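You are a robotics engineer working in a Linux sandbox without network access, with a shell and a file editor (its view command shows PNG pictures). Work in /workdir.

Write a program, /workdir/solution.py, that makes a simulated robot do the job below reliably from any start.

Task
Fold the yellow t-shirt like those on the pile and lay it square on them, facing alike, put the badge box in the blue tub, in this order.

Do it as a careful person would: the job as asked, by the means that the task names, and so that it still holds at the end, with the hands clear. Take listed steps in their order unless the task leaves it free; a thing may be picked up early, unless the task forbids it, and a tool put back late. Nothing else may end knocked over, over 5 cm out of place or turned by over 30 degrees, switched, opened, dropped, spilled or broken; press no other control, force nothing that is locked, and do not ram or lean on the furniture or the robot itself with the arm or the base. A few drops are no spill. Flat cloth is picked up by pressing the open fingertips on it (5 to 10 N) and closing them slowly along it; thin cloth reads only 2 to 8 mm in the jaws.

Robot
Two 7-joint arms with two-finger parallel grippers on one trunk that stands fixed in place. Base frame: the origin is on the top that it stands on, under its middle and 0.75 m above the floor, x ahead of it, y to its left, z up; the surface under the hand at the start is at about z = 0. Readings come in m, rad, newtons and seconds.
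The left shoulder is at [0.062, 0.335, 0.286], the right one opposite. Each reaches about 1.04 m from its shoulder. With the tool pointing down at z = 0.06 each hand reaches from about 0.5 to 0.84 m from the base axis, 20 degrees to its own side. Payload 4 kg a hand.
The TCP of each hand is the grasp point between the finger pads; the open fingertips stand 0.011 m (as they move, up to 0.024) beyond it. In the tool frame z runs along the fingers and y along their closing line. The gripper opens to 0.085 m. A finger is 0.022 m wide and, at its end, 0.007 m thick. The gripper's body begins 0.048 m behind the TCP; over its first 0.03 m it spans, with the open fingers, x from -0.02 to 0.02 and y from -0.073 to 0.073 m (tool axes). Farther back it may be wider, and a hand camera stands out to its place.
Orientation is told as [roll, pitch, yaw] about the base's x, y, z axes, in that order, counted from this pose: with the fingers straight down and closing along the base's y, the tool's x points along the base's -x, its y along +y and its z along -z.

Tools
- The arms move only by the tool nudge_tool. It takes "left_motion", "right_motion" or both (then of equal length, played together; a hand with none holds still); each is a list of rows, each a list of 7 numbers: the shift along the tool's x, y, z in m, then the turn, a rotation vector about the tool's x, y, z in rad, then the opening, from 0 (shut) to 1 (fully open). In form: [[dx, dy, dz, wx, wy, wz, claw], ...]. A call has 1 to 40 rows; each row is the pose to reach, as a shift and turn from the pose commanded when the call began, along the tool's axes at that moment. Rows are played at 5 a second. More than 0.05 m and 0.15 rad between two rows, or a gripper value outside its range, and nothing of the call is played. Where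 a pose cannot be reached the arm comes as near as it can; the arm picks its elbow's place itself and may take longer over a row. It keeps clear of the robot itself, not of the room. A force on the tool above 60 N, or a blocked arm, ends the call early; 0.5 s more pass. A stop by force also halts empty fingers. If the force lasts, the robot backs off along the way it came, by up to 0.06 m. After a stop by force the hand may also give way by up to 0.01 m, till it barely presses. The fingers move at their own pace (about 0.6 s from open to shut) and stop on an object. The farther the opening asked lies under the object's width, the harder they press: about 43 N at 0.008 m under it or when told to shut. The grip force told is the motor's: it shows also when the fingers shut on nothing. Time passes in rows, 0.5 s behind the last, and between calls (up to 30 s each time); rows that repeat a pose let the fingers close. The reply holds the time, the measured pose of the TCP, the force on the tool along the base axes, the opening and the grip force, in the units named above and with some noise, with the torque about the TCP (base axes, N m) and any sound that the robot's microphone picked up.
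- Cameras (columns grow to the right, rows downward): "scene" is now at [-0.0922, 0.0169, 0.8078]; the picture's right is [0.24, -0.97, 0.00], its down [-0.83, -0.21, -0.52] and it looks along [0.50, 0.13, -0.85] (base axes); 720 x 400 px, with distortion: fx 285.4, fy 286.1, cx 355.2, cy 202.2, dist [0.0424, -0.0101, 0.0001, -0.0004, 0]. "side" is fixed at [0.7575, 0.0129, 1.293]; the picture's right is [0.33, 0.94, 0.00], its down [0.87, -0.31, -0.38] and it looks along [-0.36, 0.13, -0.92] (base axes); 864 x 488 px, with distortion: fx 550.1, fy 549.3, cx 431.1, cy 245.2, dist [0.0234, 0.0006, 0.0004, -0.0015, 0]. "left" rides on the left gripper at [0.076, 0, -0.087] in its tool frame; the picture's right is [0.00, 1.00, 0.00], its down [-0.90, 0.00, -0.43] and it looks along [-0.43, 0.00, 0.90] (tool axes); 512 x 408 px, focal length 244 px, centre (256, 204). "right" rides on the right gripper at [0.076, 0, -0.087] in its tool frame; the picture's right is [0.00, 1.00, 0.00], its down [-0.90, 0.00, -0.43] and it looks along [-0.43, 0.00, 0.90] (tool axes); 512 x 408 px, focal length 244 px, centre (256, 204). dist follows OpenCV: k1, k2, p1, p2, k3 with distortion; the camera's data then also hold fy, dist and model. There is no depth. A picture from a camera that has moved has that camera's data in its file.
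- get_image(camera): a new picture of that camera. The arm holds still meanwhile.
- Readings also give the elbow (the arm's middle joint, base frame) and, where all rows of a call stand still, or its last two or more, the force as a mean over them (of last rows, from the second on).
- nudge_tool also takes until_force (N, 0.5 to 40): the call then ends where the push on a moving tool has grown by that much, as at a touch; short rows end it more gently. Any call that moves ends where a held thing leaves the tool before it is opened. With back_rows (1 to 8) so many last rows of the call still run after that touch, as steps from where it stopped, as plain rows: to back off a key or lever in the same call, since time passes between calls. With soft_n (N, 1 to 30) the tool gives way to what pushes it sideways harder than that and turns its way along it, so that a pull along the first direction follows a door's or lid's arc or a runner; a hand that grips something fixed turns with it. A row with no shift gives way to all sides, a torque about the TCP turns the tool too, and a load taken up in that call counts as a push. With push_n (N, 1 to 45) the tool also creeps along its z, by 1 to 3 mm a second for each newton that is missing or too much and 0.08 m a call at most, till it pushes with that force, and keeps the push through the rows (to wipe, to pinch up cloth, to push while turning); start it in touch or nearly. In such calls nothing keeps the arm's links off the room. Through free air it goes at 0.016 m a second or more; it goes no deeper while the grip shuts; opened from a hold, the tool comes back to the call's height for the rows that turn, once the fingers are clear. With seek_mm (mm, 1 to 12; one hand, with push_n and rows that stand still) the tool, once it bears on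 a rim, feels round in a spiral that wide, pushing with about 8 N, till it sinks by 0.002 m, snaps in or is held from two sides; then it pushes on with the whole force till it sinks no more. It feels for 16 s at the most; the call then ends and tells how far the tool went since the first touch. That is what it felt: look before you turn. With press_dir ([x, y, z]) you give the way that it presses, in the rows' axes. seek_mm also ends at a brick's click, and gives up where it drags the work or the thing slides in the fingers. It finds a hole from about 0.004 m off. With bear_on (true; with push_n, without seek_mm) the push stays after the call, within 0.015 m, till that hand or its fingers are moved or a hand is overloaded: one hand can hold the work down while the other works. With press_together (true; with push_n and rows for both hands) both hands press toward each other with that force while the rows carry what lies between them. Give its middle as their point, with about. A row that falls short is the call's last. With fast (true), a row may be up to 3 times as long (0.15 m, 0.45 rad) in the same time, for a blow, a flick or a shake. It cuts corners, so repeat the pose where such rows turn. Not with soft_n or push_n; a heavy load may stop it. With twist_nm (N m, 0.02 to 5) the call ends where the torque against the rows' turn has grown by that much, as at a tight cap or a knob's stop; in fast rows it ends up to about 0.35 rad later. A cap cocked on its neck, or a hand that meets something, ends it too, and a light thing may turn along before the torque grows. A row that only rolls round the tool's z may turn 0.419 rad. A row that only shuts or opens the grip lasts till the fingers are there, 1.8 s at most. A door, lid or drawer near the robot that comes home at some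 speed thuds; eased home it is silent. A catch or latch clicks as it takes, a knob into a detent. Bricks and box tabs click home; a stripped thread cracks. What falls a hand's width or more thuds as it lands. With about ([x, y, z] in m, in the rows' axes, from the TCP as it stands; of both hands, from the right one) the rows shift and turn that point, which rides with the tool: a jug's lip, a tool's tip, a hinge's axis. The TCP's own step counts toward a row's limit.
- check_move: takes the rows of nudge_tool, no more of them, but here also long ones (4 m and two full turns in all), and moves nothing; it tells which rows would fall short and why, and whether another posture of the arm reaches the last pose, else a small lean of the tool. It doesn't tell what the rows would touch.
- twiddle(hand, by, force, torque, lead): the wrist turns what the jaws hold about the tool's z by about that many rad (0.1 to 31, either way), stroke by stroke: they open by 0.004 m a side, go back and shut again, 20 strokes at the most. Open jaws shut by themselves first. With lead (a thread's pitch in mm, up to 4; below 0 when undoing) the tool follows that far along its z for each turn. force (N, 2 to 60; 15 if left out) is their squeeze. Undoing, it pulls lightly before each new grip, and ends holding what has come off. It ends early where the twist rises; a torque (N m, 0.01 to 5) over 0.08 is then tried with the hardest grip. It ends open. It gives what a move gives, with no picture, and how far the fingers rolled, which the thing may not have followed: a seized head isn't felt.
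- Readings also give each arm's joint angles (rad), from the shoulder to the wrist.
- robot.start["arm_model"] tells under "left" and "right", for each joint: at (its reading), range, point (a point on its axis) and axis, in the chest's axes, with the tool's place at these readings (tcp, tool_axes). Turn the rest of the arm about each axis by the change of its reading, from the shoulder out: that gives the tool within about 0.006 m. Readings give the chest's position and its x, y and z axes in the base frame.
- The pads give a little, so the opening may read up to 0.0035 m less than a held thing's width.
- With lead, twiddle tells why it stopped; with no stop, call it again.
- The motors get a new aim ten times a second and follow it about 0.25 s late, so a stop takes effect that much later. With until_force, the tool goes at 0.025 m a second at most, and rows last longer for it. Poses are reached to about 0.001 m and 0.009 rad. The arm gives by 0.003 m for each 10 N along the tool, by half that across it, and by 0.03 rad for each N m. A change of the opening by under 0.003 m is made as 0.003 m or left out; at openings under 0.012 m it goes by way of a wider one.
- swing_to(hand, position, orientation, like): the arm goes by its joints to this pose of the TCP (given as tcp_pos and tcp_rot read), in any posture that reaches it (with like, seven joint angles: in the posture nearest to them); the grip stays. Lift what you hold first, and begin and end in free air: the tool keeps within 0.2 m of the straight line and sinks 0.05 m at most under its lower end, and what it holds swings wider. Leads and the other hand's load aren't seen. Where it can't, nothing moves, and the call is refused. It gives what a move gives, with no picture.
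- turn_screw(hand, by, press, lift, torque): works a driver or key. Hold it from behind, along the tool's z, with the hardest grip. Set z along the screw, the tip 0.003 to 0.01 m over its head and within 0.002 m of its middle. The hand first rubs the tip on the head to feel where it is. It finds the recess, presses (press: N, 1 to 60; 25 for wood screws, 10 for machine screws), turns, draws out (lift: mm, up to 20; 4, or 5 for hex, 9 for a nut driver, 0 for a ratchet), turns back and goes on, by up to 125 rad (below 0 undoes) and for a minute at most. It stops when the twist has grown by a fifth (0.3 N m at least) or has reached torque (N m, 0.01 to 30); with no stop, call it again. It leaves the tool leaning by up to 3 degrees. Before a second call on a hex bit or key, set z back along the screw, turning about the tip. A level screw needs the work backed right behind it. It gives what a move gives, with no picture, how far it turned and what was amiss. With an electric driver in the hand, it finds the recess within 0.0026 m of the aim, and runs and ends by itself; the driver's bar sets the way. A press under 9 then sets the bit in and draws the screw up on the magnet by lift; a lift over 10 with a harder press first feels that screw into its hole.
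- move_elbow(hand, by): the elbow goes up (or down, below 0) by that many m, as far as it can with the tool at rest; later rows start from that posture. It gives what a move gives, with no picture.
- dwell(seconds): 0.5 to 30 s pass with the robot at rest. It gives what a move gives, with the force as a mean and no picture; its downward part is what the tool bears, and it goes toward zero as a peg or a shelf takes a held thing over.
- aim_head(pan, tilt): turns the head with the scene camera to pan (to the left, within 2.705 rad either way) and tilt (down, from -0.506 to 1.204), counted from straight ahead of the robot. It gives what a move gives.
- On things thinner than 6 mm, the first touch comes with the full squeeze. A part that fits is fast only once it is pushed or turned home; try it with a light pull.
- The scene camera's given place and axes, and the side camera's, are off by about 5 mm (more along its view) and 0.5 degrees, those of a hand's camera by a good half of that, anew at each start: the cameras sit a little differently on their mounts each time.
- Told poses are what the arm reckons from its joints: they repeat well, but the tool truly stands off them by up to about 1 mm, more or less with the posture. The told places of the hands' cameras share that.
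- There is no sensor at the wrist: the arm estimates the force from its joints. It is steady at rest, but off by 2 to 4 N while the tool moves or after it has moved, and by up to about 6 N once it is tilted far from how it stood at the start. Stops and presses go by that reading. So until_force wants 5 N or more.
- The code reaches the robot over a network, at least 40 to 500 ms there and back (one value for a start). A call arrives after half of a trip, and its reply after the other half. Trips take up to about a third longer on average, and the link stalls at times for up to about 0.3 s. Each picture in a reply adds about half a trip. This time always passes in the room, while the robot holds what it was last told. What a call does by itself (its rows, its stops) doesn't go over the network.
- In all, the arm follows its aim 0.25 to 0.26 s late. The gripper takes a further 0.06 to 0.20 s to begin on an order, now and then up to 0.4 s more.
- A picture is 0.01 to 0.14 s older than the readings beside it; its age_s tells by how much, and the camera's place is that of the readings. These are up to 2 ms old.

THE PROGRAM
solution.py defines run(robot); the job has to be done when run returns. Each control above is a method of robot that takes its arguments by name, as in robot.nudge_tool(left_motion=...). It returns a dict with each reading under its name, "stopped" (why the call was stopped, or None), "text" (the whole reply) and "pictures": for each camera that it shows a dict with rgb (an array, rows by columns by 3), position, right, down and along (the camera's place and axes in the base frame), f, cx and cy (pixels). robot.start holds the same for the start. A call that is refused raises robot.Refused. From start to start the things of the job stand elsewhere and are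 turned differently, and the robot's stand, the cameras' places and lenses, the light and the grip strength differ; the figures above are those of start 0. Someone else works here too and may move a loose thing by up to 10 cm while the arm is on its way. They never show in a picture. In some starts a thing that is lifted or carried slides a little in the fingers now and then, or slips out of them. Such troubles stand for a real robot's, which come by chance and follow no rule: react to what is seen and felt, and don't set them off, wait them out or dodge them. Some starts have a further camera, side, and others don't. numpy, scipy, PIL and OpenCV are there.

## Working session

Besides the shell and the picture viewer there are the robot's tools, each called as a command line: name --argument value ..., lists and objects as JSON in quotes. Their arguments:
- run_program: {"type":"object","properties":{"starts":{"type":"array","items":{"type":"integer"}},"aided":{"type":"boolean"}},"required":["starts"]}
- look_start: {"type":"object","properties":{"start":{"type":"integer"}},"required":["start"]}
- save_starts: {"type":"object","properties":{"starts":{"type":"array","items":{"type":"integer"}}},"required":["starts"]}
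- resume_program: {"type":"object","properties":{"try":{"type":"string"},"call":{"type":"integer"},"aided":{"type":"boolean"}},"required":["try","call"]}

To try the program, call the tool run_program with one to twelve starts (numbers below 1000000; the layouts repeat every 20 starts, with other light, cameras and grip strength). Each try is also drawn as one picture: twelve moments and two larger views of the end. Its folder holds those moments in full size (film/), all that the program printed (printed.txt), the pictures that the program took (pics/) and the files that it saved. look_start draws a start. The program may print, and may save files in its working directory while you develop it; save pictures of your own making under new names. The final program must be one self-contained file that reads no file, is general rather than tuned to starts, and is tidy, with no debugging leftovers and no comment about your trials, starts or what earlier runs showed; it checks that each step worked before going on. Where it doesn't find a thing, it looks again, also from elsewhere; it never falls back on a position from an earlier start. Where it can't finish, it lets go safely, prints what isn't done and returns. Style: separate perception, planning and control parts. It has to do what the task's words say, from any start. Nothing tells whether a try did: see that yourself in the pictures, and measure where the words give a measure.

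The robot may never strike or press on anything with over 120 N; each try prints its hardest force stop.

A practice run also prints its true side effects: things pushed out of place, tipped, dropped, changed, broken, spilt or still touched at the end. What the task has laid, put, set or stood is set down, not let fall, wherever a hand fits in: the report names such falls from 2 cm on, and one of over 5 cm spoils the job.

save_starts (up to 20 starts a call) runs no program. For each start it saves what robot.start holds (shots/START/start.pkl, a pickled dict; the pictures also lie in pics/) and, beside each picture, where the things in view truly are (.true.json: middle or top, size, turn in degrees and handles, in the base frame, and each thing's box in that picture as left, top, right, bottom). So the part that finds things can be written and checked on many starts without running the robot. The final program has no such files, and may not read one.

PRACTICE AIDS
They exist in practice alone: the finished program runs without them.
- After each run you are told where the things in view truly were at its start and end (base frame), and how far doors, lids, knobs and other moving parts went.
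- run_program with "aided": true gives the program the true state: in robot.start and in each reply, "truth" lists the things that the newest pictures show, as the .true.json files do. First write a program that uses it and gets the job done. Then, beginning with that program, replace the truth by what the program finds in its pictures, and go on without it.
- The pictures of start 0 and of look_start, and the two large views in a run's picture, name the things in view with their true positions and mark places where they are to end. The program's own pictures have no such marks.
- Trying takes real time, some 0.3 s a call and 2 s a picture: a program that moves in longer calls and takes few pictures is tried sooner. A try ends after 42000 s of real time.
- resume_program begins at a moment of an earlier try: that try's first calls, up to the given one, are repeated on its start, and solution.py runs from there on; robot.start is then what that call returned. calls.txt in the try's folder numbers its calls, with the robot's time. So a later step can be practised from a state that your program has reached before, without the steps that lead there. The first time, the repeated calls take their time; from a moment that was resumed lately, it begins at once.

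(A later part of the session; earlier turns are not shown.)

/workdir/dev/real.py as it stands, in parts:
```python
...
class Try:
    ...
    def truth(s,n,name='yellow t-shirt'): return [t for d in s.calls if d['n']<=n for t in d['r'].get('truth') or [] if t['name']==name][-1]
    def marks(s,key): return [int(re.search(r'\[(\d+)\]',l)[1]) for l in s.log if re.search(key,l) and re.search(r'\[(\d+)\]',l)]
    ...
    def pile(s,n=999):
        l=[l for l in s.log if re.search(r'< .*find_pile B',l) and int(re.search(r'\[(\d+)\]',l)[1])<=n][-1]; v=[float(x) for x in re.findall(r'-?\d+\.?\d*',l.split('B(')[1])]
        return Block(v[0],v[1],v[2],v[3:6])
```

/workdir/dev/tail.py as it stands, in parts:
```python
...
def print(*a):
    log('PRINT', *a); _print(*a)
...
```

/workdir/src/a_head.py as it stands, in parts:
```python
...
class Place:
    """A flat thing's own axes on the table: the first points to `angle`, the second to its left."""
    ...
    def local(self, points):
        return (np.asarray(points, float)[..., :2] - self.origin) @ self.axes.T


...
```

```bash
cd /workdir/dev; python3 - <<'E'
from real import *
T=Try('016',5); n=T.marks(r'SQUARE \[')[0]
for d in T.calls:
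    if n-6<=d['n']<=n and d['r'].get('truth'): print(d['n'],d['name'],d['kw'].get('camera'),[t for t in d['r']['truth'] if 'shirt' in t['name']])
print([t for d in T.calls if d['n']<=n for t in d['r'].get('truth') or [] if t['name']=='folded yellow t-shirt'][-2:])
E
```

```text
129 get_image left [{'name': 'yellow t-shirt', 'centre': [0.401, 0.421, 0.056], 'corners': [[0.558, 0.562, 0.071], [0.219, 0.565, 0.048], [0.242, 0.263, 0.056], [0.567, 0.281, 0.058]], 'top_z': 0.087, 'own_corners': [[0.26, 0.356, 0.047], [0.287, 0.423, 0.047], [0.335, 0.37, 0.046], [0.349, 0.449, 0.058]], 'lies_open': 0.31, 'neck': [0.212, 0.421, 0.047]}, {'name': 'folded yellow t-shirt', 'centre': [0.375, 0.413, 0.035], 'size': [0.286, 0.372, 0.02], 'yaw': 91.0, 'tilt': 0, 'foot_top_z': [0.026, 0.045]}, {'name': 'shirt basket', 'centre': [0.395, -0.365, 0.03], 'size': [0.24, 0.31, 0.06], 'yaw': 91.0, 'tilt': 0, 'foot_top_z': [0.0, 0.06]}, {'name': 'folded yellow t-shirt', 'centre': [0.369, 0.407, 0.015], 'size': [0.286, 0.372, 0.02], 'yaw': 89.0, 'tilt': 0, 'foot_top_z': [0.002, 0.028]}, {'name': 'shirt board', 'centre': [0.377, 0.4, 0.003], 'size': [0.32, 0.39, 0.006], 'yaw': 90.0, 'tilt': 0, 'foot_top_z': [0.0, 0.006]}]
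130 nudge_tool None [{'name': 'yellow t-shirt', 'centre': [0.401, 0.421, 0.056], 'corners': [[0.558, 0.562, 0.071], [0.219, 0.565, 0.048], [0.242, 0.263, 0.056], [0.567, 0.281, 0.058]], 'top_z': 0.087, 'own_corners': [[0.26, 0.356, 0.047], [0.287, 0.423, 0.047], [0.335, 0.37, 0.046], [0.349, 0.449, 0.058]], 'lies_open': 0.31, 'neck': [0.212, 0.421, 0.047]}, {'name': 'folded yellow t-shirt', 'centre': [0.375, 0.413, 0.035], 'size': [0.286, 0.372, 0.02], 'yaw': 91.0, 'tilt': 0, 'foot_top_z': [0.026, 0.045]}, {'name': 'shirt basket', 'centre': [0.395, -0.365, 0.03], 'size': [0.24, 0.31, 0.06], 'yaw': 91.0, 'tilt': 0, 'foot_top_z': [0.0, 0.06]}, {'name': 'folded yellow t-shirt', 'centre': [0.369, 0.407, 0.015], 'size': [0.286, 0.372, 0.02], 'yaw': 89.0, 'tilt': 0, 'foot_top_z': [0.002, 0.028]}, {'name': 'shirt board', 'centre': [0.377, 0.4, 0.003], 'size': [0.32, 0.39, 0.006], 'yaw': 90.0, 'tilt': 0, 'foot_top_z': [0.0, 0.006]}]
131 get_image left [{'name': 'yellow t-shirt', 'centre': [0.401, 0.421, 0.056], 'corners': [[0.558, 0.562, 0.071], [0.219, 0.565, 0.048], [0.242, 0.263, 0.056], [0.567, 0.281, 0.058]], 'top_z': 0.087, 'own_corners': [[0.26, 0.356, 0.047], [0.287, 0.423, 0.047], [0.335, 0.37, 0.046], [0.349, 0.449, 0.058]], 'lies_open': 0.31, 'neck': [0.212, 0.421, 0.047]}, {'name': 'folded yellow t-shirt', 'centre': [0.375, 0.413, 0.035], 'size': [0.286, 0.372, 0.02], 'yaw': 91.0, 'tilt': 0, 'foot_top_z': [0.026, 0.045]}, {'name': 'shirt basket', 'centre': [0.395, -0.365, 0.03], 'size': [0.24, 0.31, 0.06], 'yaw': 91.0, 'tilt': 0, 'foot_top_z': [0.0, 0.06]}, {'name': 'folded yellow t-shirt', 'centre': [0.369, 0.407, 0.015], 'size': [0.286, 0.372, 0.02], 'yaw': 89.0, 'tilt': 0, 'foot_top_z': [0.002, 0.028]}, {'name': 'shirt board', 'centre': [0.377, 0.4, 0.003], 'size':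 [0.32, 0.39, 0.006], 'yaw': 90.0, 'tilt': 0, 'foot_top_z': [0.0, 0.006]}]
132 nudge_tool None [{'name': 'yellow t-shirt', 'centre': [0.401, 0.421, 0.056], 'corners': [[0.558, 0.562, 0.071], [0.219, 0.565, 0.048], [0.242, 0.263, 0.056], [0.567, 0.281, 0.058]], 'top_z': 0.087, 'own_corners': [[0.26, 0.356, 0.047], [0.287, 0.423, 0.047], [0.335, 0.37, 0.046], [0.349, 0.449, 0.058]], 'lies_open': 0.31, 'neck': [0.212, 0.421, 0.047]}, {'name': 'folded yellow t-shirt', 'centre': [0.375, 0.413, 0.035], 'size': [0.286, 0.372, 0.02], 'yaw': 91.0, 'tilt': 0, 'foot_top_z': [0.026, 0.045]}, {'name': 'shirt basket', 'centre': [0.395, -0.365, 0.03], 'size': [0.24, 0.31, 0.06], 'yaw': 91.0, 'tilt': 0, 'foot_top_z': [0.0, 0.06]}, {'name': 'folded yellow t-shirt', 'centre': [0.369, 0.407, 0.015], 'size': [0.286, 0.372, 0.02], 'yaw': 89.0, 'tilt': 0, 'foot_top_z': [0.002, 0.028]}, {'name': 'shirt board', 'centre': [0.377, 0.4, 0.003], 'size': [0.32, 0.39, 0.006], 'yaw': 90.0, 'tilt': 0, 'foot_top_z': [0.0, 0.006]}]
133 get_image left [{'name': 'yellow t-shirt', 'centre': [0.401, 0.421, 0.056], 'corners': [[0.558, 0.562, 0.071], [0.219, 0.565, 0.048], [0.242, 0.263, 0.056], [0.567, 0.281, 0.058]], 'top_z': 0.087, 'own_corners': [[0.26, 0.356, 0.047], [0.287, 0.423, 0.047], [0.335, 0.37, 0.046], [0.349, 0.449, 0.058]], 'lies_open': 0.31, 'neck': [0.212, 0.421, 0.047]}, {'name': 'folded yellow t-shirt', 'centre': [0.375, 0.413, 0.035], 'size': [0.286, 0.372, 0.02], 'yaw': 91.0, 'tilt': 0, 'foot_top_z': [0.026, 0.045]}, {'name': 'shirt basket', 'centre': [0.395, -0.365, 0.03], 'size': [0.24, 0.31, 0.06], 'yaw': 91.0, 'tilt': 0, 'foot_top_z': [0.0, 0.06]}, {'name': 'folded yellow t-shirt', 'centre': [0.369, 0.407, 0.015], 'size': [0.286, 0.372, 0.02], 'yaw': 89.0, 'tilt': 0, 'foot_top_z': [0.002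, 0.028]}, {'name': 'shirt board', 'centre': [0.377, 0.4, 0.003], 'size': [0.32, 0.39, 0.006], 'yaw': 90.0, 'tilt': 0, 'foot_top_z': [0.0, 0.006]}]
134 nudge_tool None [{'name': 'yellow t-shirt', 'centre': [0.401, 0.421, 0.056], 'corners': [[0.558, 0.562, 0.071], [0.219, 0.565, 0.048], [0.242, 0.263, 0.056], [0.567, 0.281, 0.058]], 'top_z': 0.087, 'own_corners': [[0.26, 0.356, 0.047], [0.287, 0.423, 0.047], [0.335, 0.37, 0.046], [0.349, 0.449, 0.058]], 'lies_open': 0.31, 'neck': [0.212, 0.421, 0.047]}, {'name': 'folded yellow t-shirt', 'centre': [0.375, 0.413, 0.035], 'size': [0.286, 0.372, 0.02], 'yaw': 91.0, 'tilt': 0, 'foot_top_z': [0.026, 0.045]}, {'name': 'shirt basket', 'centre': [0.395, -0.365, 0.03], 'size': [0.24, 0.31, 0.06], 'yaw': 91.0, 'tilt': 0, 'foot_top_z': [0.0, 0.06]}, {'name': 'folded yellow t-shirt', 'centre': [0.369, 0.407, 0.015], 'size': [0.286, 0.372, 0.02], 'yaw': 89.0, 'tilt': 0, 'foot_top_z': [0.002, 0.028]}, {'name': 'shirt board', 'centre': [0.377, 0.4, 0.003], 'size': [0.32, 0.39, 0.006], 'yaw': 90.0, 'tilt': 0, 'foot_top_z': [0.0, 0.006]}]
135 get_image left [{'name': 'yellow t-shirt', 'centre': [0.401, 0.421, 0.056], 'corners': [[0.558, 0.562, 0.071], [0.219, 0.565, 0.048], [0.242, 0.263, 0.056], [0.567, 0.281, 0.058]], 'top_z': 0.087, 'own_corners': [[0.26, 0.356, 0.047], [0.287, 0.423, 0.047], [0.335, 0.37, 0.046], [0.349, 0.449, 0.058]], 'lies_open': 0.31, 'neck': [0.212, 0.421, 0.047]}, {'name': 'folded yellow t-shirt', 'centre': [0.375, 0.413, 0.035], 'size': [0.286, 0.372, 0.02], 'yaw': 91.0, 'tilt': 0, 'foot_top_z': [0.026, 0.045]}, {'name': 'shirt basket', 'centre': [0.395, -0.365, 0.03], 'size': [0.24, 0.31, 0.06], 'yaw': 91.0, 'tilt': 0, 'foot_top_z': [0.0, 0.06]}, {'name': 'folded yellow t-shirt', 'centre': [0.369, 0.407, 0.015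], 'size': [0.286, 0.372, 0.02], 'yaw': 89.0, 'tilt': 0, 'foot_top_z': [0.002, 0.028]}, {'name': 'shirt board', 'centre': [0.377, 0.4, 0.003], 'size': [0.32, 0.39, 0.006], 'yaw': 90.0, 'tilt': 0, 'foot_top_z': [0.0, 0.006]}]
[{'name': 'folded yellow t-shirt', 'centre': [0.375, 0.413, 0.035], 'size': [0.286, 0.372, 0.02], 'yaw': 91.0, 'tilt': 0, 'foot_top_z': [0.026, 0.045]}, {'name': 'folded yellow t-shirt', 'centre': [0.369, 0.407, 0.015], 'size': [0.286, 0.372, 0.02], 'yaw': 89.0, 'tilt': 0, 'foot_top_z': [0.002, 0.028]}]
```

```bash
cd /workdir/dev; cat > an16.py <<'E'
"""true corners of the laid shirt against the true pile; v from the pile's middle (+-0.186), u (+-0.143)"""
from real import *
run=sys.argv[1]
for lane in map(int,sys.argv[2].split(',')):
    T=Try(run,lane)
    for n in T.marks(r'SQUARE \['):
        tr=[t for d in T.calls if d['n']<=n for t in d['r'].get('truth') or [] if t['name']=='folded yellow t-shirt']
        top=[t for t in tr if t['centre'][2]>.03][-1]
        P=Place(*top['centre'][:2],top['yaw']-180); pile=T.pile(n)
        print(lane,'true pile',top['centre'],top['yaw'],'seen',pile.origin,pile.angle,pile.size)
        t=T.truth(n); q=np.array(t['corners']+[t['neck'],t['centre']]); print('   corners,neck,centre (u,v,z)',np.c_[P.local(q),q[:,2]].round(3).tolist(),t['top_z'])
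E
python3 an16.py 016 5,6,10,14,15,16,17; ls ../keep/016_start5/pics | tail; cat ../shots/0/pics/*left.true.json | head -c 1500
```

```text
5 true pile [0.375, 0.413, 0.035] 91.0 seen [0.378 0.41 ] 1.0 [0.36  0.283 0.042]
   corners,neck,centre (u,v,z) [[-0.146, 0.186, 0.071], [-0.155, -0.153, 0.048], [0.148, -0.136, 0.056], [0.135, 0.19, 0.058], [-0.011, -0.163, 0.047], [-0.008, 0.026, 0.056]] 0.087
6 true pile [0.378, 0.395, 0.035] 93.0 seen [0.374 0.394] 2.0 [0.364 0.289 0.045]
   corners,neck,centre (u,v,z) [[-0.114, 0.178, 0.076], [-0.139, -0.136, 0.046], [0.152, -0.143, 0.049], [0.139, 0.181, 0.062], [-0.016, -0.158, 0.047], [-0.004, 0.019, 0.059]] 0.103
10 true pile [0.378, 0.401, 0.035] 92.0 seen [0.379 0.397] 2.0 [0.363 0.289 0.042]
   corners,neck,centre (u,v,z) [[-0.139, 0.18, 0.071], [-0.144, -0.162, 0.045], [0.155, -0.134, 0.044], [0.148, 0.172, 0.066], [0.003, -0.172, 0.049], [-0.001, 0.017, 0.056]] 0.08
14 true pile [0.378, 0.408, 0.035] 92.0 seen [0.377 0.407] 2.0 [0.36  0.285 0.043]
   corners,neck,centre (u,v,z) [[-0.143, 0.187, 0.072], [-0.157, -0.162, 0.049], [0.147, -0.13, 0.056], [0.131, 0.184, 0.067], [0.004, -0.164, 0.047], [-0.012, 0.022, 0.057]] 0.081
15 true pile [0.377, 0.412, 0.035] 92.0 seen [0.38  0.407] 2.0 [0.36  0.286 0.045]
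   corners,neck,centre (u,v,z) [[-0.131, 0.183, 0.078], [-0.161, -0.147, 0.042], [0.156, -0.136, 0.056], [0.138, 0.18, 0.075], [0.005, -0.164, 0.047], [-0.004, 0.018, 0.055]] 0.084
16 true pile [0.376, 0.41, 0.035] 91.0 seen [0.381 0.403] 1.0 [0.363 0.289 0.043]
   corners,neck,centre (u,v,z) [[-0.121, 0.186, 0.074], [-0.158, -0.166, 0.049], [0.157, -0.13, 0.051], [0.14, 0.173, 0.063], [-0.002, -0.153, 0.047], [-0.01, 0.012, 0.057]] 0.09
17 true pile [0.378, 0.414, 0.035] 92.0 seen [0.38  0.416] 1.0 [0.36  0.285 0.049]
   corners,neck,centre (u,v,z) [[-0.146, 0.176, 0.058], [-0.146, -0.131, 0.043], [0.148, -0.136, 0.057], [0.136, 0.185, 0.067], [-0.016, -0.136, 0.047], [-0.007, 0.024, 0.059]] 0.104
159_side.json
159_side.png
160_scene.json
160_scene.png
164_left.json
164_left.png
165_right.json
165_right.png
169_left.json
169_left.png
{"time_s": 0.0, "things": [{"name": "yellow t-shirt", "centre": [0.398, -0.129, 0.05], "corners": [[0.311, -0.043, 0.073], [0.297, -0.224, 0.019], [0.493, -0.209, 0.009], [0.515, -0.082, 0.013]], "top_z": 0.145, "own_corners": [[0.357, -0.226, 0.006], [0.374, -0.195, 0.006], [0.438, -0.226, 0.035], [0.425, -0.224, 0.008]], "lies_open": 0.13, "neck": [0.42, -0.07, 0.083]}, {"name": "badge box", "centre": [0.669, 0.55, 0.019], "size": [0.075, 0.05, 0.03], "yaw": 81.0, "tilt": 0, "foot_top_z": [0.004, 0.034], "box": [283, 240, 327, 272]}, {"name": "fair tub", "top": [0.657, 0.706, 0.004], "size": [0.144, 0.104], "yaw": 88.0}, {"name": "shirt basket", "centre": [0.404, -0.125, 0.03], "size": [0.24, 0.31, 0.06], "yaw": 90.0, "tilt": 0, "foot_top_z": [0.0, 0.06], "box": [0, 168, 14, 210]}, {"name": "folded yellow t-shirt", "centre": [0.376, 0.734, 0.035], "size": [0.286, 0.372, 0.02], "yaw": 93.0, "tilt": 0, "foot_top_z": [0.026, 0.045], "box": [343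, 0, 512, 212]}, {"name": "helper tray", "centre": [0.669, 0.55, 0.005], "size": [0.105, 0.085, 0.009], "yaw": 77.0, "tilt": 0, "foot_top_z": [0.0, 0.009], "box": [275, 231, 332, 270]}, {"name": "folded yellow t-shirt", "centre": [0.372, 0.728, 0.015], "size": [0.286, 0.372, 0.02], "yaw": 90.0, "tilt": 0, "foot_top_z": [0.002, 0.028], "box": [333, 0, 364, 208]}, {"name": "yellow plug", "centre": [0.147, 0.425, 0.012], "size": [0.014, 0.014, 0.07], "yaw": -91.0, "tilt": 91, "foot_top_z": [0.004, 0.019]}, {"name": "shirt board", "centre": 
```

```bash
cd /workdir/dev; python3 - <<'E'
from real import *
for run,lanes in (('014',(5,6,7,8,9)),('015',(0,1,2,3,4,11)),('016',(5,6,7,10,12,14,15,16,17))):
  for lane in lanes:
    T=Try(run,lane)
    for n in T.marks(r'< .*is_halved True'):
        t=T.truth(n); later=[m for m in T.marks(r'LAID \[')+T.marks(r'SQUARE \[') if m>n]
        l=T.truth(min(later)) if later else None
        print(run,lane,'halved top',t['top_z'],'corners',t['corners'],'hem',np.array(t['own_corners'])[:2,1],'neck',t['neck'][1],'| laid',l and (l['top_z'],l['corners'][0]))
E
```

```text
014 5 halved top 0.035 corners [[0.717, 0.208, 0.009], [0.24, 0.202, 0.01], [0.257, -0.099, 0.01], [0.736, -0.059, 0.011]] hem [-0.042 -0.091] neck -0.142 | laid (0.093, [0.554, 0.527, 0.064])
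014 6 halved top 0.032 corners [[0.709, 0.212, 0.008], [0.249, 0.211, 0.009], [0.229, -0.092, 0.007], [0.746, -0.051, 0.0]] hem [-0.054 -0.092] neck -0.134 | laid (0.083, [0.548, 0.548, 0.058])
014 7 halved top 0.032 corners [[0.712, 0.216, 0.005], [0.238, 0.208, 0.018], [0.177, -0.038, 0.006], [0.753, -0.053, 0.004]] hem [-0.034 -0.048] neck -0.149 | laid (0.108, [0.581, 0.497, 0.073])
014 8 halved top 0.039 corners [[0.693, 0.205, 0.007], [0.269, 0.208, 0.007], [0.2, -0.047, 0.015], [0.758, -0.027, 0.013]] hem [-0.04  -0.032] neck -0.149 | laid (0.105, [0.589, 0.536, 0.056])
014 9 halved top 0.032 corners [[0.712, 0.217, 0.015], [0.248, 0.202, 0.005], [0.195, -0.061, 0.01], [0.746, -0.057, 0.001]] hem [-0.076 -0.042] neck -0.145 | laid (0.094, [0.581, 0.501, 0.083])
015 1 halved top 0.037 corners [[0.719, 0.199, 0.011], [0.269, 0.222, 0.014], [0.262, -0.06, 0.01], [0.752, -0.051, 0.003]] hem [-0.074 -0.06 ] neck -0.135 | laid (0.091, [0.559, 0.541, 0.071])
015 2 halved top 0.033 corners [[0.718, 0.212, 0.016], [0.252, 0.213, 0.02], [0.248, -0.099, 0.002], [0.733, -0.076, 0.002]] hem [-0.076 -0.099] neck -0.133 | laid (0.092, [0.539, 0.525, 0.065])
015 3 halved top 0.037 corners [[0.721, 0.21, 0.01], [0.258, 0.199, 0.012], [0.251, -0.094, 0.012], [0.732, -0.069, 0.007]] hem [-0.069 -0.095] neck -0.131 | laid (0.095, [0.567, 0.532, 0.073])
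015 4 halved top 0.043 corners [[0.714, 0.215, 0.004], [0.256, 0.215, 0.009], [0.24, -0.087, 0.002], [0.707, -0.073, 0.002]] hem [-0.073 -0.087] neck -0.133 | laid (0.11, [0.539, 0.549, 0.087])
015 11 halved top 0.029 corners [[0.705, 0.21, 0.012], [0.258, 0.205, 0.014], [0.203, -0.047, 0.016], [0.762, -0.037, -0.008]] hem [-0.082 -0.084] neck -0.132 | laid (0.104, [0.559, 0.534, 0.076])
016 5 halved top 0.029 corners [[0.247, 0.213, 0.014], [0.162, -0.016, 0.01], [0.695, -0.082, 0.002], [0.705, 0.208, 0.025]] hem [-0.082 -0.088] neck -0.128 | laid (0.107, [0.561, 0.546, 0.079])
016 6 halved top 0.03 corners [[0.72, 0.211, 0.022], [0.244, 0.214, 0.014], [0.24, -0.087, 0.012], [0.737, -0.062, 0.014]] hem [-0.077 -0.087] neck -0.138 | laid (0.107, [0.51, 0.556, 0.091])
016 7 halved top 0.032 corners [[0.704, 0.215, 0.017], [0.246, 0.205, 0.018], [0.193, -0.045, 0.011], [0.752, -0.043, 0.005]] hem [-0.07  -0.079] neck -0.136 | laid None
016 10 halved top 0.034 corners [[0.721, 0.206, 0.007], [0.253, 0.213, 0.015], [0.253, -0.086, 0.009], [0.744, -0.067, 0.002]] hem [-0.074 -0.081] neck -0.139 | laid (0.091, [0.56, 0.54, 0.073])
016 12 halved top 0.038 corners [[0.706, 0.213, 0.006], [0.247, 0.207, 0.025], [0.232, -0.095, 0.006], [0.707, -0.069, 0.002]] hem [-0.069 -0.095] neck -0.133 | laid None
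016 14 halved top 0.031 corners [[0.716, 0.208, 0.016], [0.246, 0.217, 0.013], [0.259, -0.099, 0.017], [0.727, -0.094, 0.002]] hem [-0.094 -0.097] neck -0.13 | laid (0.098, [0.542, 0.551, 0.069])
016 15 halved top 0.035 corners [[0.721, 0.211, 0.011], [0.244, 0.211, 0.005], [0.249, -0.097, 0.004], [0.732, -0.068, 0.002]] hem [-0.068 -0.097] neck -0.125 | laid (0.092, [0.527, 0.566, 0.069])
016 16 halved top 0.039 corners [[0.714, 0.21, 0.029], [0.25, 0.204, 0.015], [0.242, -0.085, 0.012], [0.727, -0.064, 0.011]] hem [-0.065 -0.085] neck -0.134 | laid (0.097, [0.551, 0.516, 0.083])
016 17 halved top 0.031 corners [[0.709, 0.209, 0.003], [0.255, 0.213, 0.012], [0.227, -0.057, 0.013], [0.746, -0.043, 0.005]] hem [-0.065 -0.076] neck -0.133 | laid (0.089, [0.566, 0.554, 0.07])
```

```bash
cd /workdir; for n in 7 8 9 12 13; do echo "== $n"; grep -E "^< .*(pick_up|lay_doubled|spread|fold_in_half|take_corners|hand_over|TROUBLE)|find_(neck|print)|STOP |REFUSED|PUT DOWN" keep/016_start$n/log.txt | cut -c1-170; done; grep -n -B12 -A3 "take_tip TROUBLE" keep/016_start13/log.txt | cut -c1-420
```

```text
== 7
   [17] nudge_tool 14 {'until_force': 6} t=36.4 dt=2.8 real=3 22:57 STOP stopped in row 10 (left hand): the force on the tool changed by as much as was asked; the command
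  find_print 0.5963 None area 0.035
  find_neck 0.0055 None area 0.035
< [46] t=88.3 pick_up right
< [55] t=112.6 hand_over None
< [69] t=128.6 take_corners None
< [71] t=135.1 lay_doubled None
  find_print 0.7321 None area 0.155
  find_neck 0.0064 None area 0.155
< [82] t=154.9 pick_up left
< [93] t=186.7 hand_over None
< [99] t=197.9 take_corners None
< [101] t=204.5 lay_doubled None
  find_print 0.7583 None area 0.183
  find_neck 0.0022 P([ 0.378 -0.167] 38) area 0.183
< [116] t=244.2 spread None
   [125] nudge_tool 9 {'until_force': 5} t=264.2 dt=2.9 real=50 23:47 STOP stopped in row 9 (left hand): the force on the tool changed by as much as was asked; the comman
< [130] t=277.9 fold_in_half None
  find_print 0.0698 P([ 0.467 -0.152] -1) area 0.175
  find_print 0.0802 P([ 0.462 -0.144] -1) area 0.177
== 8
   [17] nudge_tool 14 {'until_force': 6} t=36.3 dt=2.6 real=3 22:57 STOP stopped in row 9 (left hand): the force on the tool changed by as much as was asked; the commande
  find_print 0.6388 None area 0.039
  find_neck 0.0054 None area 0.039
< [34] t=68.7 pick_up right
< [45] t=98.1 hand_over None
< [58] t=118.0 hand_over None
< [65] t=134.5 hand_over None
< [71] t=148.1 take_corners None
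< [73] t=154.9 lay_doubled None
  find_print 0.6265 None area 0.168
  find_neck 0.0064 None area 0.168
< [84] t=173.5 pick_up left
< [95] t=204.3 hand_over None
< [104] t=219.5 hand_over None
< [111] t=231.7 hand_over None
< [119] t=244.3 take_corners None
< [121] t=251.6 lay_doubled None
  find_print 0.7033 None area 0.189
  find_neck 0.0068 None area 0.189
< [132] t=269.6 pick_up left
== 9
   [17] nudge_tool 14 {'until_force': 6} t=30.6 dt=2.5 real=3 22:57 STOP stopped in row 9 (left hand): the force on the tool changed by as much as was asked; the commande
  find_print 0.6037 None area 0.037
  find_neck 0.0052 None area 0.037
< [34] t=60.5 pick_up right
< [43] t=82.3 hand_over None
< [51] t=94.6 take_corners None
< [53] t=100.6 lay_doubled None
  find_print 0.8350 None area 0.193
  find_neck 0.0015 P([ 0.415 -0.122] 43) area 0.193
< [66] t=130.1 spread None
< [69] t=132.7 fold_in_half TROUBLE the shirt does not lie spread out with its print up
PUT DOWN
  find_print 0.6465 None area 0.203
  find_neck 0.0058 None area 0.203
< [82] t=146.2 pick_up right
< [93] t=169.4 hand_over None
< [99] t=177.8 take_corners None
< [101] t=183.9 lay_doubled None
  find_print 0.2478 P([0.49  0.404] 137) area 0.204
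  find_print 0.2997 P([0.496 0.402] 136) area 0.182
< [113] t=205.3 pick_up_by_collar left
< [122] t=227.8 hand_over None
< [132] t=237.3 take_corners None
< [134] t=243.4 lay_doubled None
  find_print 0.7382 None area 0.171
  find_neck 0.0017 P([0.388 0.449] 135) area 0.171
== 12
   [17] nudge_tool 14 {'until_force': 6} t=33.3 dt=2.6 real=3 22:57 STOP stopped in row 10 (left hand): the force on the tool changed by as much as was asked; the command
  find_print 0.6266 None area 0.037
  find_neck 0.0056 None area 0.037
< [34] t=65.8 pick_up right
< [43] t=88.6 hand_over None
< [61] t=107.7 take_corners None
< [63] t=114.7 lay_doubled None
  find_print 0.6188 None area 0.069
  find_neck 0.0049 None area 0.069
< [73] t=145.0 pick_up right
< [90] t=177.7 hand_over None
< [100] t=190.1 take_corners None
< [102] t=196.2 lay_doubled None
  find_print 1.0000 None area 0.220
  find_neck 0.0011 P([ 0.547 -0.055] 52) area 0.220
< [117] t=240.3 spread None
< [131] t=271.3 fold_in_half None
  find_print 0.0705 P([ 0.453 -0.143] -2) area 0.174
  find_print 0.0805 P([ 0.455 -0.139] -2) area 0.173
== 13
   [17] nudge_tool 15 {'until_force': 6} t=28.4 dt=2.5 real=3 22:57 STOP stopped in row 10 (left hand): the force on the tool changed by as much as was asked; the command
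  find_print 0.7085 None area 0.035
  find_neck 0.0080 None area 0.035
< [34] t=56.1 pick_up right
   [47] nudge_tool 7 {'fast': True} t=74.3 dt=3.7 real=71 23:07 STOP stopped in row 7 (left hand): the held thing left the tool; the commanded pose is now the measured on
< [47] t=74.3 take_tip TROUBLE an arm did not get to its place
< [47] t=74.3 take_corners TROUBLE an arm did not get to its place
< [47] t=74.3 lay_doubled TROUBLE an arm did not get to its place
PUT DOWN
  find_print 0.7329 None area 0.070
  find_neck 0.0060 None area 0.070
< [60] t=97.1 pick_up right
< [71] t=119.8 hand_over None
< [77] t=127.6 take_corners None
< [79] t=133.5 lay_doubled None
  find_print 0.0983 P([0.53  0.351] 125) area 0.184
  find_print 0.1201 P([0.531 0.352] 126) area 0.170
< [91] t=147.2 pick_up_by_collar left
< [100] t=167.8 hand_over None
< [107] t=178.3 hand_over None
< [114] t=188.8 hand_over None
< [120] t=200.7 take_corners None
< [122] t=206.5 lay_doubled None
  find_print 0.7615 None area 0.168
  find_neck 0.0049 None area 0.168
< [133] t=222.4 pick_up left
< [144] t=250.0 hand_over None
< [150] t=258.7 take_corners None
< [152] t=265.1 lay_doubled None
101-   [42] nudge_tool 4 {'fast': True} t=70.6 dt=1.3 real=29 23:06 
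102-        l [0.521 0.095 0.3  ] F[-0.2  0.9  3.4] w=0.0851 g=0.1 q[-0.2  0.7 -0.1  2.2 -1.9  1.4 -0.2]
103-> [42] find_tip
104-   [43] get_image  {'camera': 'scene'} t=70.6 dt=0.0 real=2 23:06 
105-   [44] get_image  {'camera': 'left'} t=70.6 dt=0.0 real=2 23:06 
106-< [44] t=70.6 hanging_tip [ 0.593 -0.166  0.306]
107-   [45] get_image  {'camera': 'scene'} t=70.6 dt=0.0 real=3 23:06 
108-   [46] get_image  {'camera': 'left'} t=70.6 dt=0.0 real=3 23:06 
109-< [46] t=70.6 hanging_tip [ 0.6   -0.163  0.306]
110-< [46] t=70.6 find_tip [ 0.596 -0.164  0.306]
111-   [47] nudge_tool 7 {'fast': True} t=74.3 dt=3.7 real=71 23:07 STOP stopped in row 7 (left hand): the held thing left the tool; the commanded pose is now the measured one
112-        l [ 0.595 -0.161  0.306] F[-0.6  2.1  4.5] w=0.0023 g=37.9 q[ 0.3  0.8 -0.3  1.8 -2.4  1.  -0.2]
113:< [47] t=74.3 take_tip TROUBLE an arm did not get to its place
114-< [47] t=74.3 take_corners TROUBLE an arm did not get to its place
115-< [47] t=74.3 lay_doubled TROUBLE an arm did not get to its place
116-PRINT Trying again: an arm did not get to its place.
```

```bash
cd /workdir/dev; cat an14.py; python3 an14.py 016:7:* 016:8:* 016:9:* 016:12:* 016:13:*
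```

```text
"""an14.py RUN:lane:n ... doubled states with true corners (n = take_corners mark)"""
import sys; sys.path.insert(0,'/workdir/dev')
from real import *
ims=[];labs=[]
def mosaic(views):
    P=at_height(grid(*TABLE,CELL),.004); col=np.zeros(P.shape,np.float32); co=np.full(P.shape[:2],np.inf)
    for v in views:
        d=np.linalg.norm(P-v.position,axis=-1)*(1 if v.on_hand else 10); b=v.sees(P)&(d<co); col[b]=v.sample(P)[b]; co[b]=d[b]
    return np.ascontiguousarray(np.uint8(np.clip(col*1.3,0,255))[...,::-1])
for spec in sys.argv[1:]:
    run,lane,n=spec.split(':'); T=Try(run,int(lane))
    ns=T.marks(r'< .*take_corners None') if n=='*' else [int(n)]
    for n in ns:
        ks=[k for k,(c,f) in T.files.items() if k>n and c=='right']
        if not ks: continue
        k=min(ks)+1; t=T.truth(k)
        im=mosaic([T.view(k,c) for c in('left','right','scene')])[::-1,::-1][20:330,130:620].copy()
        for i,p in enumerate(t['own_corners']+[t['neck']]):
            a,b=(np.array(p[:2])-TABLE[0])/CELL; cv2.putText(im,'0123N'[i],(int(679-b-130)-5,int(369-a-20)+5),0,.6,(255,0,0),2)
        ims.append(im); labs.append(f'{run}:{lane}:{n}')
mont.montage(ims,4,470,labels=labs)
```

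View /workdir/sim/v.png

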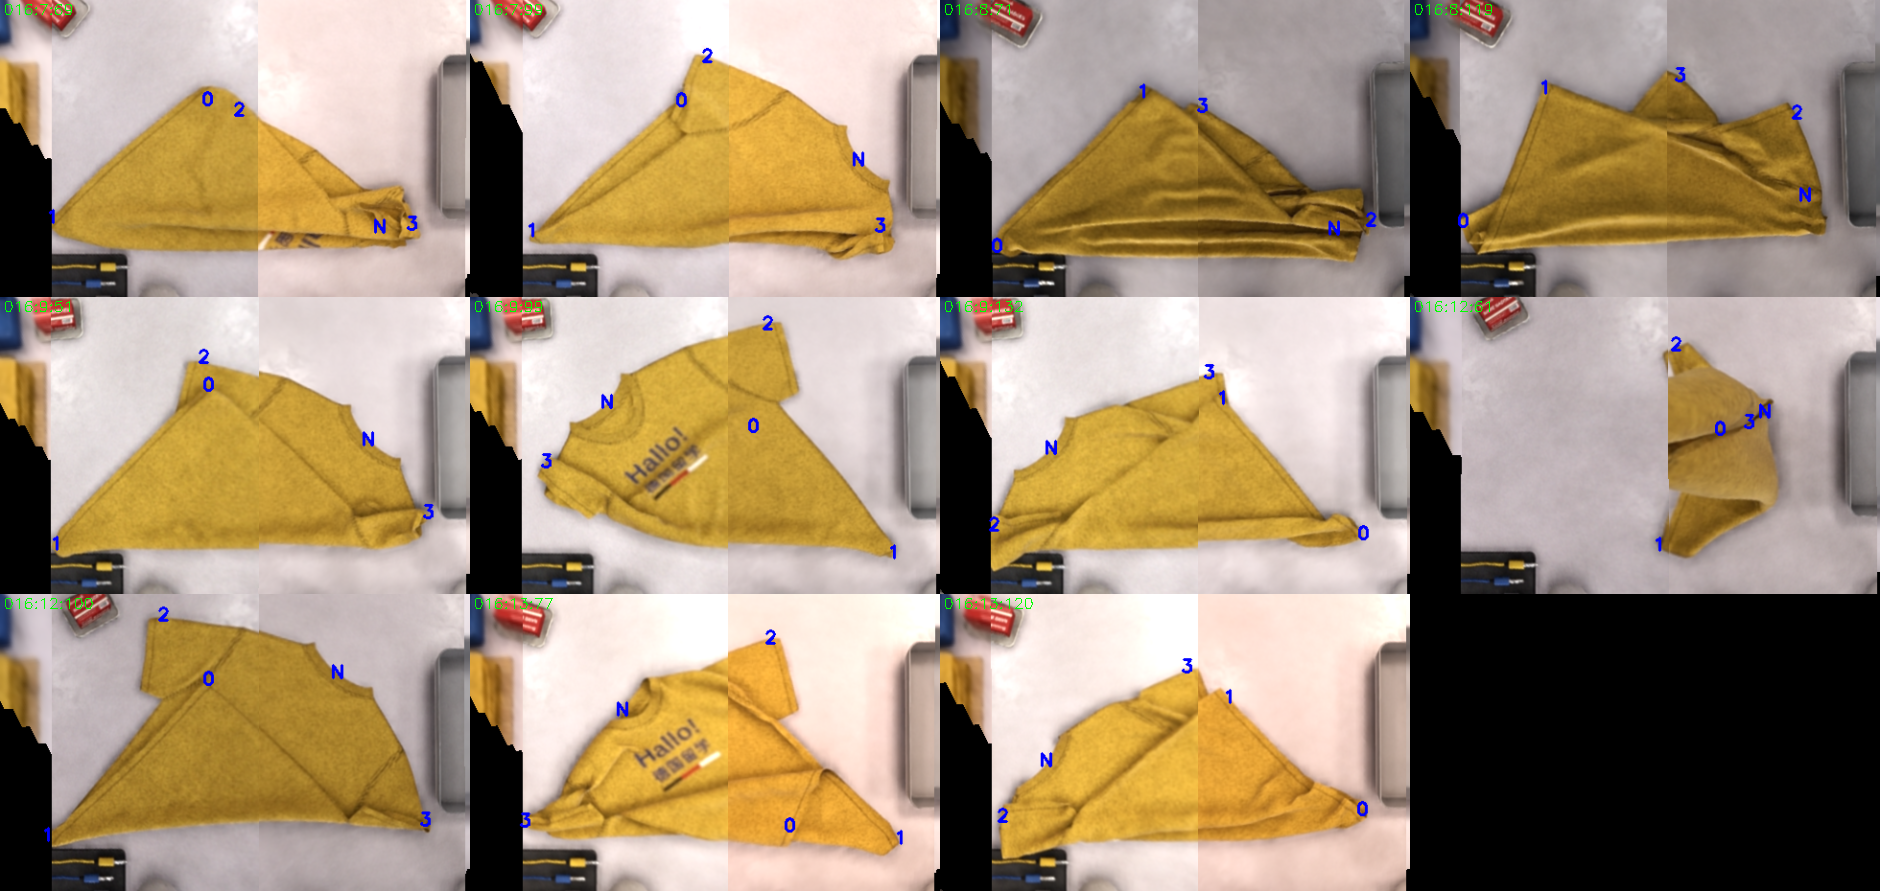

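```bash
cd /workdir; grep -h "held thing left" keep/01[456]_start*/log.txt | cut -c1-200; grep -B14 "fold_in_half TROUBLE" keep/016_start9/log.txt | cut -c1-200; grep -E "take_tip|hanging_tip|find_tip|w=0.00" keep/016_start12/log.txt | head -50 | cut -c1-150
```

```text
   [47] nudge_tool 7 {'fast': True} t=74.3 dt=3.7 real=71 23:07 STOP stopped in row 7 (left hand): the held thing left the tool; the commanded pose is now the measured one
   stance [ 0.15   0.069  0.015 90.   ] 0.344
   [66] nudge_tool 5  t=130.1 dt=2.2 real=38 23:22 
        l [0.199 0.19  0.13 ] F[ 2.2 -2.4  0.2] w=0.0384 g=0.0 q[ 0.5  0.5 -0.4  2.1  0.1  1.1  0.6]
        r [ 0.158 -0.084  0.145] F[-1.2  0.6 -0.8] w=0.0388 g=0.0 q[ 0.9  0.3 -0.4  2.2  0.1  0.9  0.2]
< [66] t=130.1 spread None
   [67] get_image  {'camera': 'side'} t=130.1 dt=0.0 real=2 23:22 
> [67] fold_in_half
> [67] look_closely
   [68] nudge_tool 7 {'fast': True} t=132.7 dt=2.6 real=4 23:22 
        l [0.459 0.45  0.443] F[ 0.3 -1.6  0.9] w=0.0853 g=0.0 q[-0.1  0.3  0.2  1.1 -0.1  1.8  0.1]
        r [0.499 0.012 0.432] F[-3.3  0.6 -1.1] w=0.0853 g=0.0 q[ 0.7  0.6  0.1  0.7 -0.   1.8 -0.6]
   [69] get_image  {'camera': 'right'} t=132.7 dt=0.0 real=1 23:22 
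< [69] t=132.7 look_closely 
< [69] t=132.7 find_hem None
< [69] t=132.7 fold_in_half TROUBLE the shirt does not lie spread out with its print up
        r [ 0.4   -0.359  0.108] F[-0.5 -0.3  1.3] w=0.0086 g=24.3 q[-0.4  0.4 -0.4  2.1  0.3  0.6 -0.3]
        r [ 0.584 -0.098  0.854] F[ 2.2  1.2 -3. ] w=0.0082 g=20.1 q[-0.3  0.2 -0.7  0.6 -0.4  1.1  0.4]
> [36] take_tip
> [36] find_tip
< [38] t=75.9 hanging_tip [ 0.587 -0.117  0.301]
< [40] t=75.9 hanging_tip [ 0.587 -0.117  0.301]
< [40] t=75.9 find_tip [ 0.587 -0.117  0.301]
        l [ 0.585 -0.113  0.301] F[-1.6 -1.6 -2.9] w=0.0023 g=37.7 q[ 0.2  0.8 -0.3  1.9 -2.3  1.1 -0.2]
< [41] t=80.0 take_tip None
        l [0.582 0.097 0.966] F[-0.8 -2.  -3.2] w=0.0023 g=37.5 q[ 0.1  0.2  0.1  0.6 -1.   0.9  0.7]
        r [ 0.589 -0.047  0.458] F[ 1.2  1.4 -5.1] w=0.0062 g=15.3 q[-0.6  0.6 -0.9  1.9 -1.7  0.8 -0.7]
> [43] take_tip
> [43] find_tip
< [45] t=88.6 hanging_tip [0.572 0.05  0.233]
< [49] t=90.3 hanging_tip [0.619 0.081 0.245]
< [51] t=90.3 hanging_tip [0.625 0.078 0.248]
< [51] t=90.3 find_tip [0.622 0.08  0.247]
> [53] find_tip
< [55] t=96.3 hanging_tip [0.558 0.043 0.234]
< [57] t=96.3 hanging_tip [0.621 0.179 0.27 ]
< [59] t=96.3 hanging_tip [0.618 0.165 0.266]
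< [59] t=96.3 find_tip [0.619 0.172 0.268]
        r [0.618 0.168 0.268] F[ 1.4  2.4 -2.8] w=0.007 g=28.8 q[ 0.1  1.  -0.6  1.7 -2.3  0.9  0. ]
< [60] t=102.7 take_tip None
        l [0.686 0.506 0.57 ] F[-1.8 -2.6  0.7] w=0.0023 g=37.5 q[-0.   0.5  0.6  0.6 -0.4  1.5 -1.1]
        r [ 0.687 -0.204  0.567] F[ 0.7  1.  -1.7] w=0.0035 g=37.3 q[-0.2  0.6 -1.2  0.6 -2.3 -1.6  1.1]
        l [0.218 0.514 0.039] F[-0.2  0.9  1.2] w=0.0023 g=37.3 q[-0.5  0.6  0.5  2.4 -0.5  0.5 -0.2]
        r [ 0.219 -0.196  0.038] F[-0.3  0.1  1.5] w=0.0023 g=38.0 q[ 0.1  0.8 -0.9  2.3 -2.3 -0.8 -0.1]
        r [ 0.345 -0.031  0.109] F[ 1.1 -1.2  2.2] w=0.0059 g=19.9 q[ 0.4  0.6 -0.6  1.9  0.5  0.8 -0.4]
        r [ 0.584 -0.099  0.855] F[ 0.7  1.3 -2.4] w=0.0059 g=19.8 q[-0.3  0.3 -0.7  0.6 -0.4  1.1  0.4]
> [75] take_tip
> [75] find_tip
< [79] t=155.7 hanging_tip [ 0.551 -0.107  0.277]
< [81] t=155.7 hanging_tip [ 0.552 -0.109  0.278]
< [81] t=155.7 find_tip [ 0.551 -0.108  0.278]
> [83] find_tip
< [85] t=164.7 hanging_tip [ 0.549 -0.104  0.274]
< [87] t=164.7 hanging_tip [ 0.56  -0.116  0.276]
< [87] t=164.7 find_tip [ 0.554 -0.11   0.275]
        l [ 0.553 -0.107  0.277] F[-0.7 -0.2 -2. ] w=0.0035 g=37.4 q[ 0.2  0.8 -0.3  2.  -2.4  1.2 -0. ]
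< [88] t=169.7 take_tip None
        l [0.584 0.1   0.968] F[-1.9 -2.7 -3.1] w=0.0035 g=37.7 q[ 0.   0.2  0.   0.6 -1.   0.9  0.6]
        r [ 0.59  -0.053  0.432] F[ 3.1  4.1 -3.8] w=0.0051 g=37.8 q[-0.6  0.6 -0.9  1.9 -1.8  0.8 -0.6]
> [90] take_tip
> [90] find_tip
< [94] t=178.9 hanging_tip [0.549 0.083 0.198]
< [96] t=178.9 hanging_tip [0.576 0.171 0.231]
< [98] t=178.9 hanging_tip [0.571 0.169 0.23 ]
< [98] t=178.9 find_tip [0.573 0.17  0.23 ]
        r [0.574 0.165 0.231] F[ 1.5  1.7 -1.6] w=0.0027 g=37.6 q[ 0.1  1.1 -0.6  1.9 -2.4  1.   0.2]
```

```bash
cd /workdir; grep -n -i -A14 "def .*pat" keep/01[45]_start*/solution.py dev/b1.py | head -40; python3 dev/pick.py 016@9 3 620 'spread None:side' 'spread None:right' 'PUT DOWN:scene' 'spread None:scene'
```

```text
keep/014_start5/solution.py:171:def largest_patch(mask, least=1):
keep/014_start5/solution.py-172-    """The largest connected patch of a mask; empty if it has fewer than `least` cells."""
keep/014_start5/solution.py-173-    labels, count = ndimage.label(mask)
keep/014_start5/solution.py-174-    sizes = np.bincount(labels.ravel(), minlength=2)[1:]
keep/014_start5/solution.py-175-    return labels == (1 + sizes.argmax() if count and sizes.max() >= least else -1)
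keep/014_start5/solution.py-176-
keep/014_start5/solution.py-177-
keep/014_start5/solution.py-178-class View:
keep/014_start5/solution.py-179-    """A picture with its camera. `clear` tells the pixels that no limb hides.
keep/014_start5/solution.py-180-
keep/014_start5/solution.py-181-    For a camera on a hand, `gap` is the opening of that hand's fingers.
keep/014_start5/solution.py-182-    """
keep/014_start5/solution.py-183-
keep/014_start5/solution.py-184-    def __init__(self, picture, limbs, gap=None):
keep/014_start5/solution.py-185-        self.on_hand = gap is not None
--
keep/014_start6/solution.py:171:def largest_patch(mask, least=1):
keep/014_start6/solution.py-172-    """The largest connected patch of a mask; empty if it has fewer than `least` cells."""
keep/014_start6/solution.py-173-    labels, count = ndimage.label(mask)
keep/014_start6/solution.py-174-    sizes = np.bincount(labels.ravel(), minlength=2)[1:]
keep/014_start6/solution.py-175-    return labels == (1 + sizes.argmax() if count and sizes.max() >= least else -1)
keep/014_start6/solution.py-176-
keep/014_start6/solution.py-177-
keep/014_start6/solution.py-178-class View:
keep/014_start6/solution.py-179-    """A picture with its camera. `clear` tells the pixels that no limb hides.
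keep/014_start6/solution.py-180-
keep/014_start6/solution.py-181-    For a camera on a hand, `gap` is the opening of that hand's fingers.
keep/014_start6/solution.py-182-    """
keep/014_start6/solution.py-183-
keep/014_start6/solution.py-184-    def __init__(self, picture, limbs, gap=None):
keep/014_start6/solution.py-185-        self.on_hand = gap is not None
--
keep/014_start7/solution.py:171:def largest_patch(mask, least=1):
keep/014_start7/solution.py-172-    """The largest connected patch of a mask; empty if it has fewer than `least` cells."""
keep/014_start7/solution.py-173-    labels, count = ndimage.label(mask)
keep/014_start7/solution.py-174-    sizes = np.bincount(labels.ravel(), minlength=2)[1:]
keep/014_start7/solution.py-175-    return labels == (1 + sizes.argmax() if count and sizes.max() >= least else -1)
keep/014_start7/solution.py-176-
keep/014_start7/solution.py-177-
keep/014_start7/solution.py-178-class View:
```

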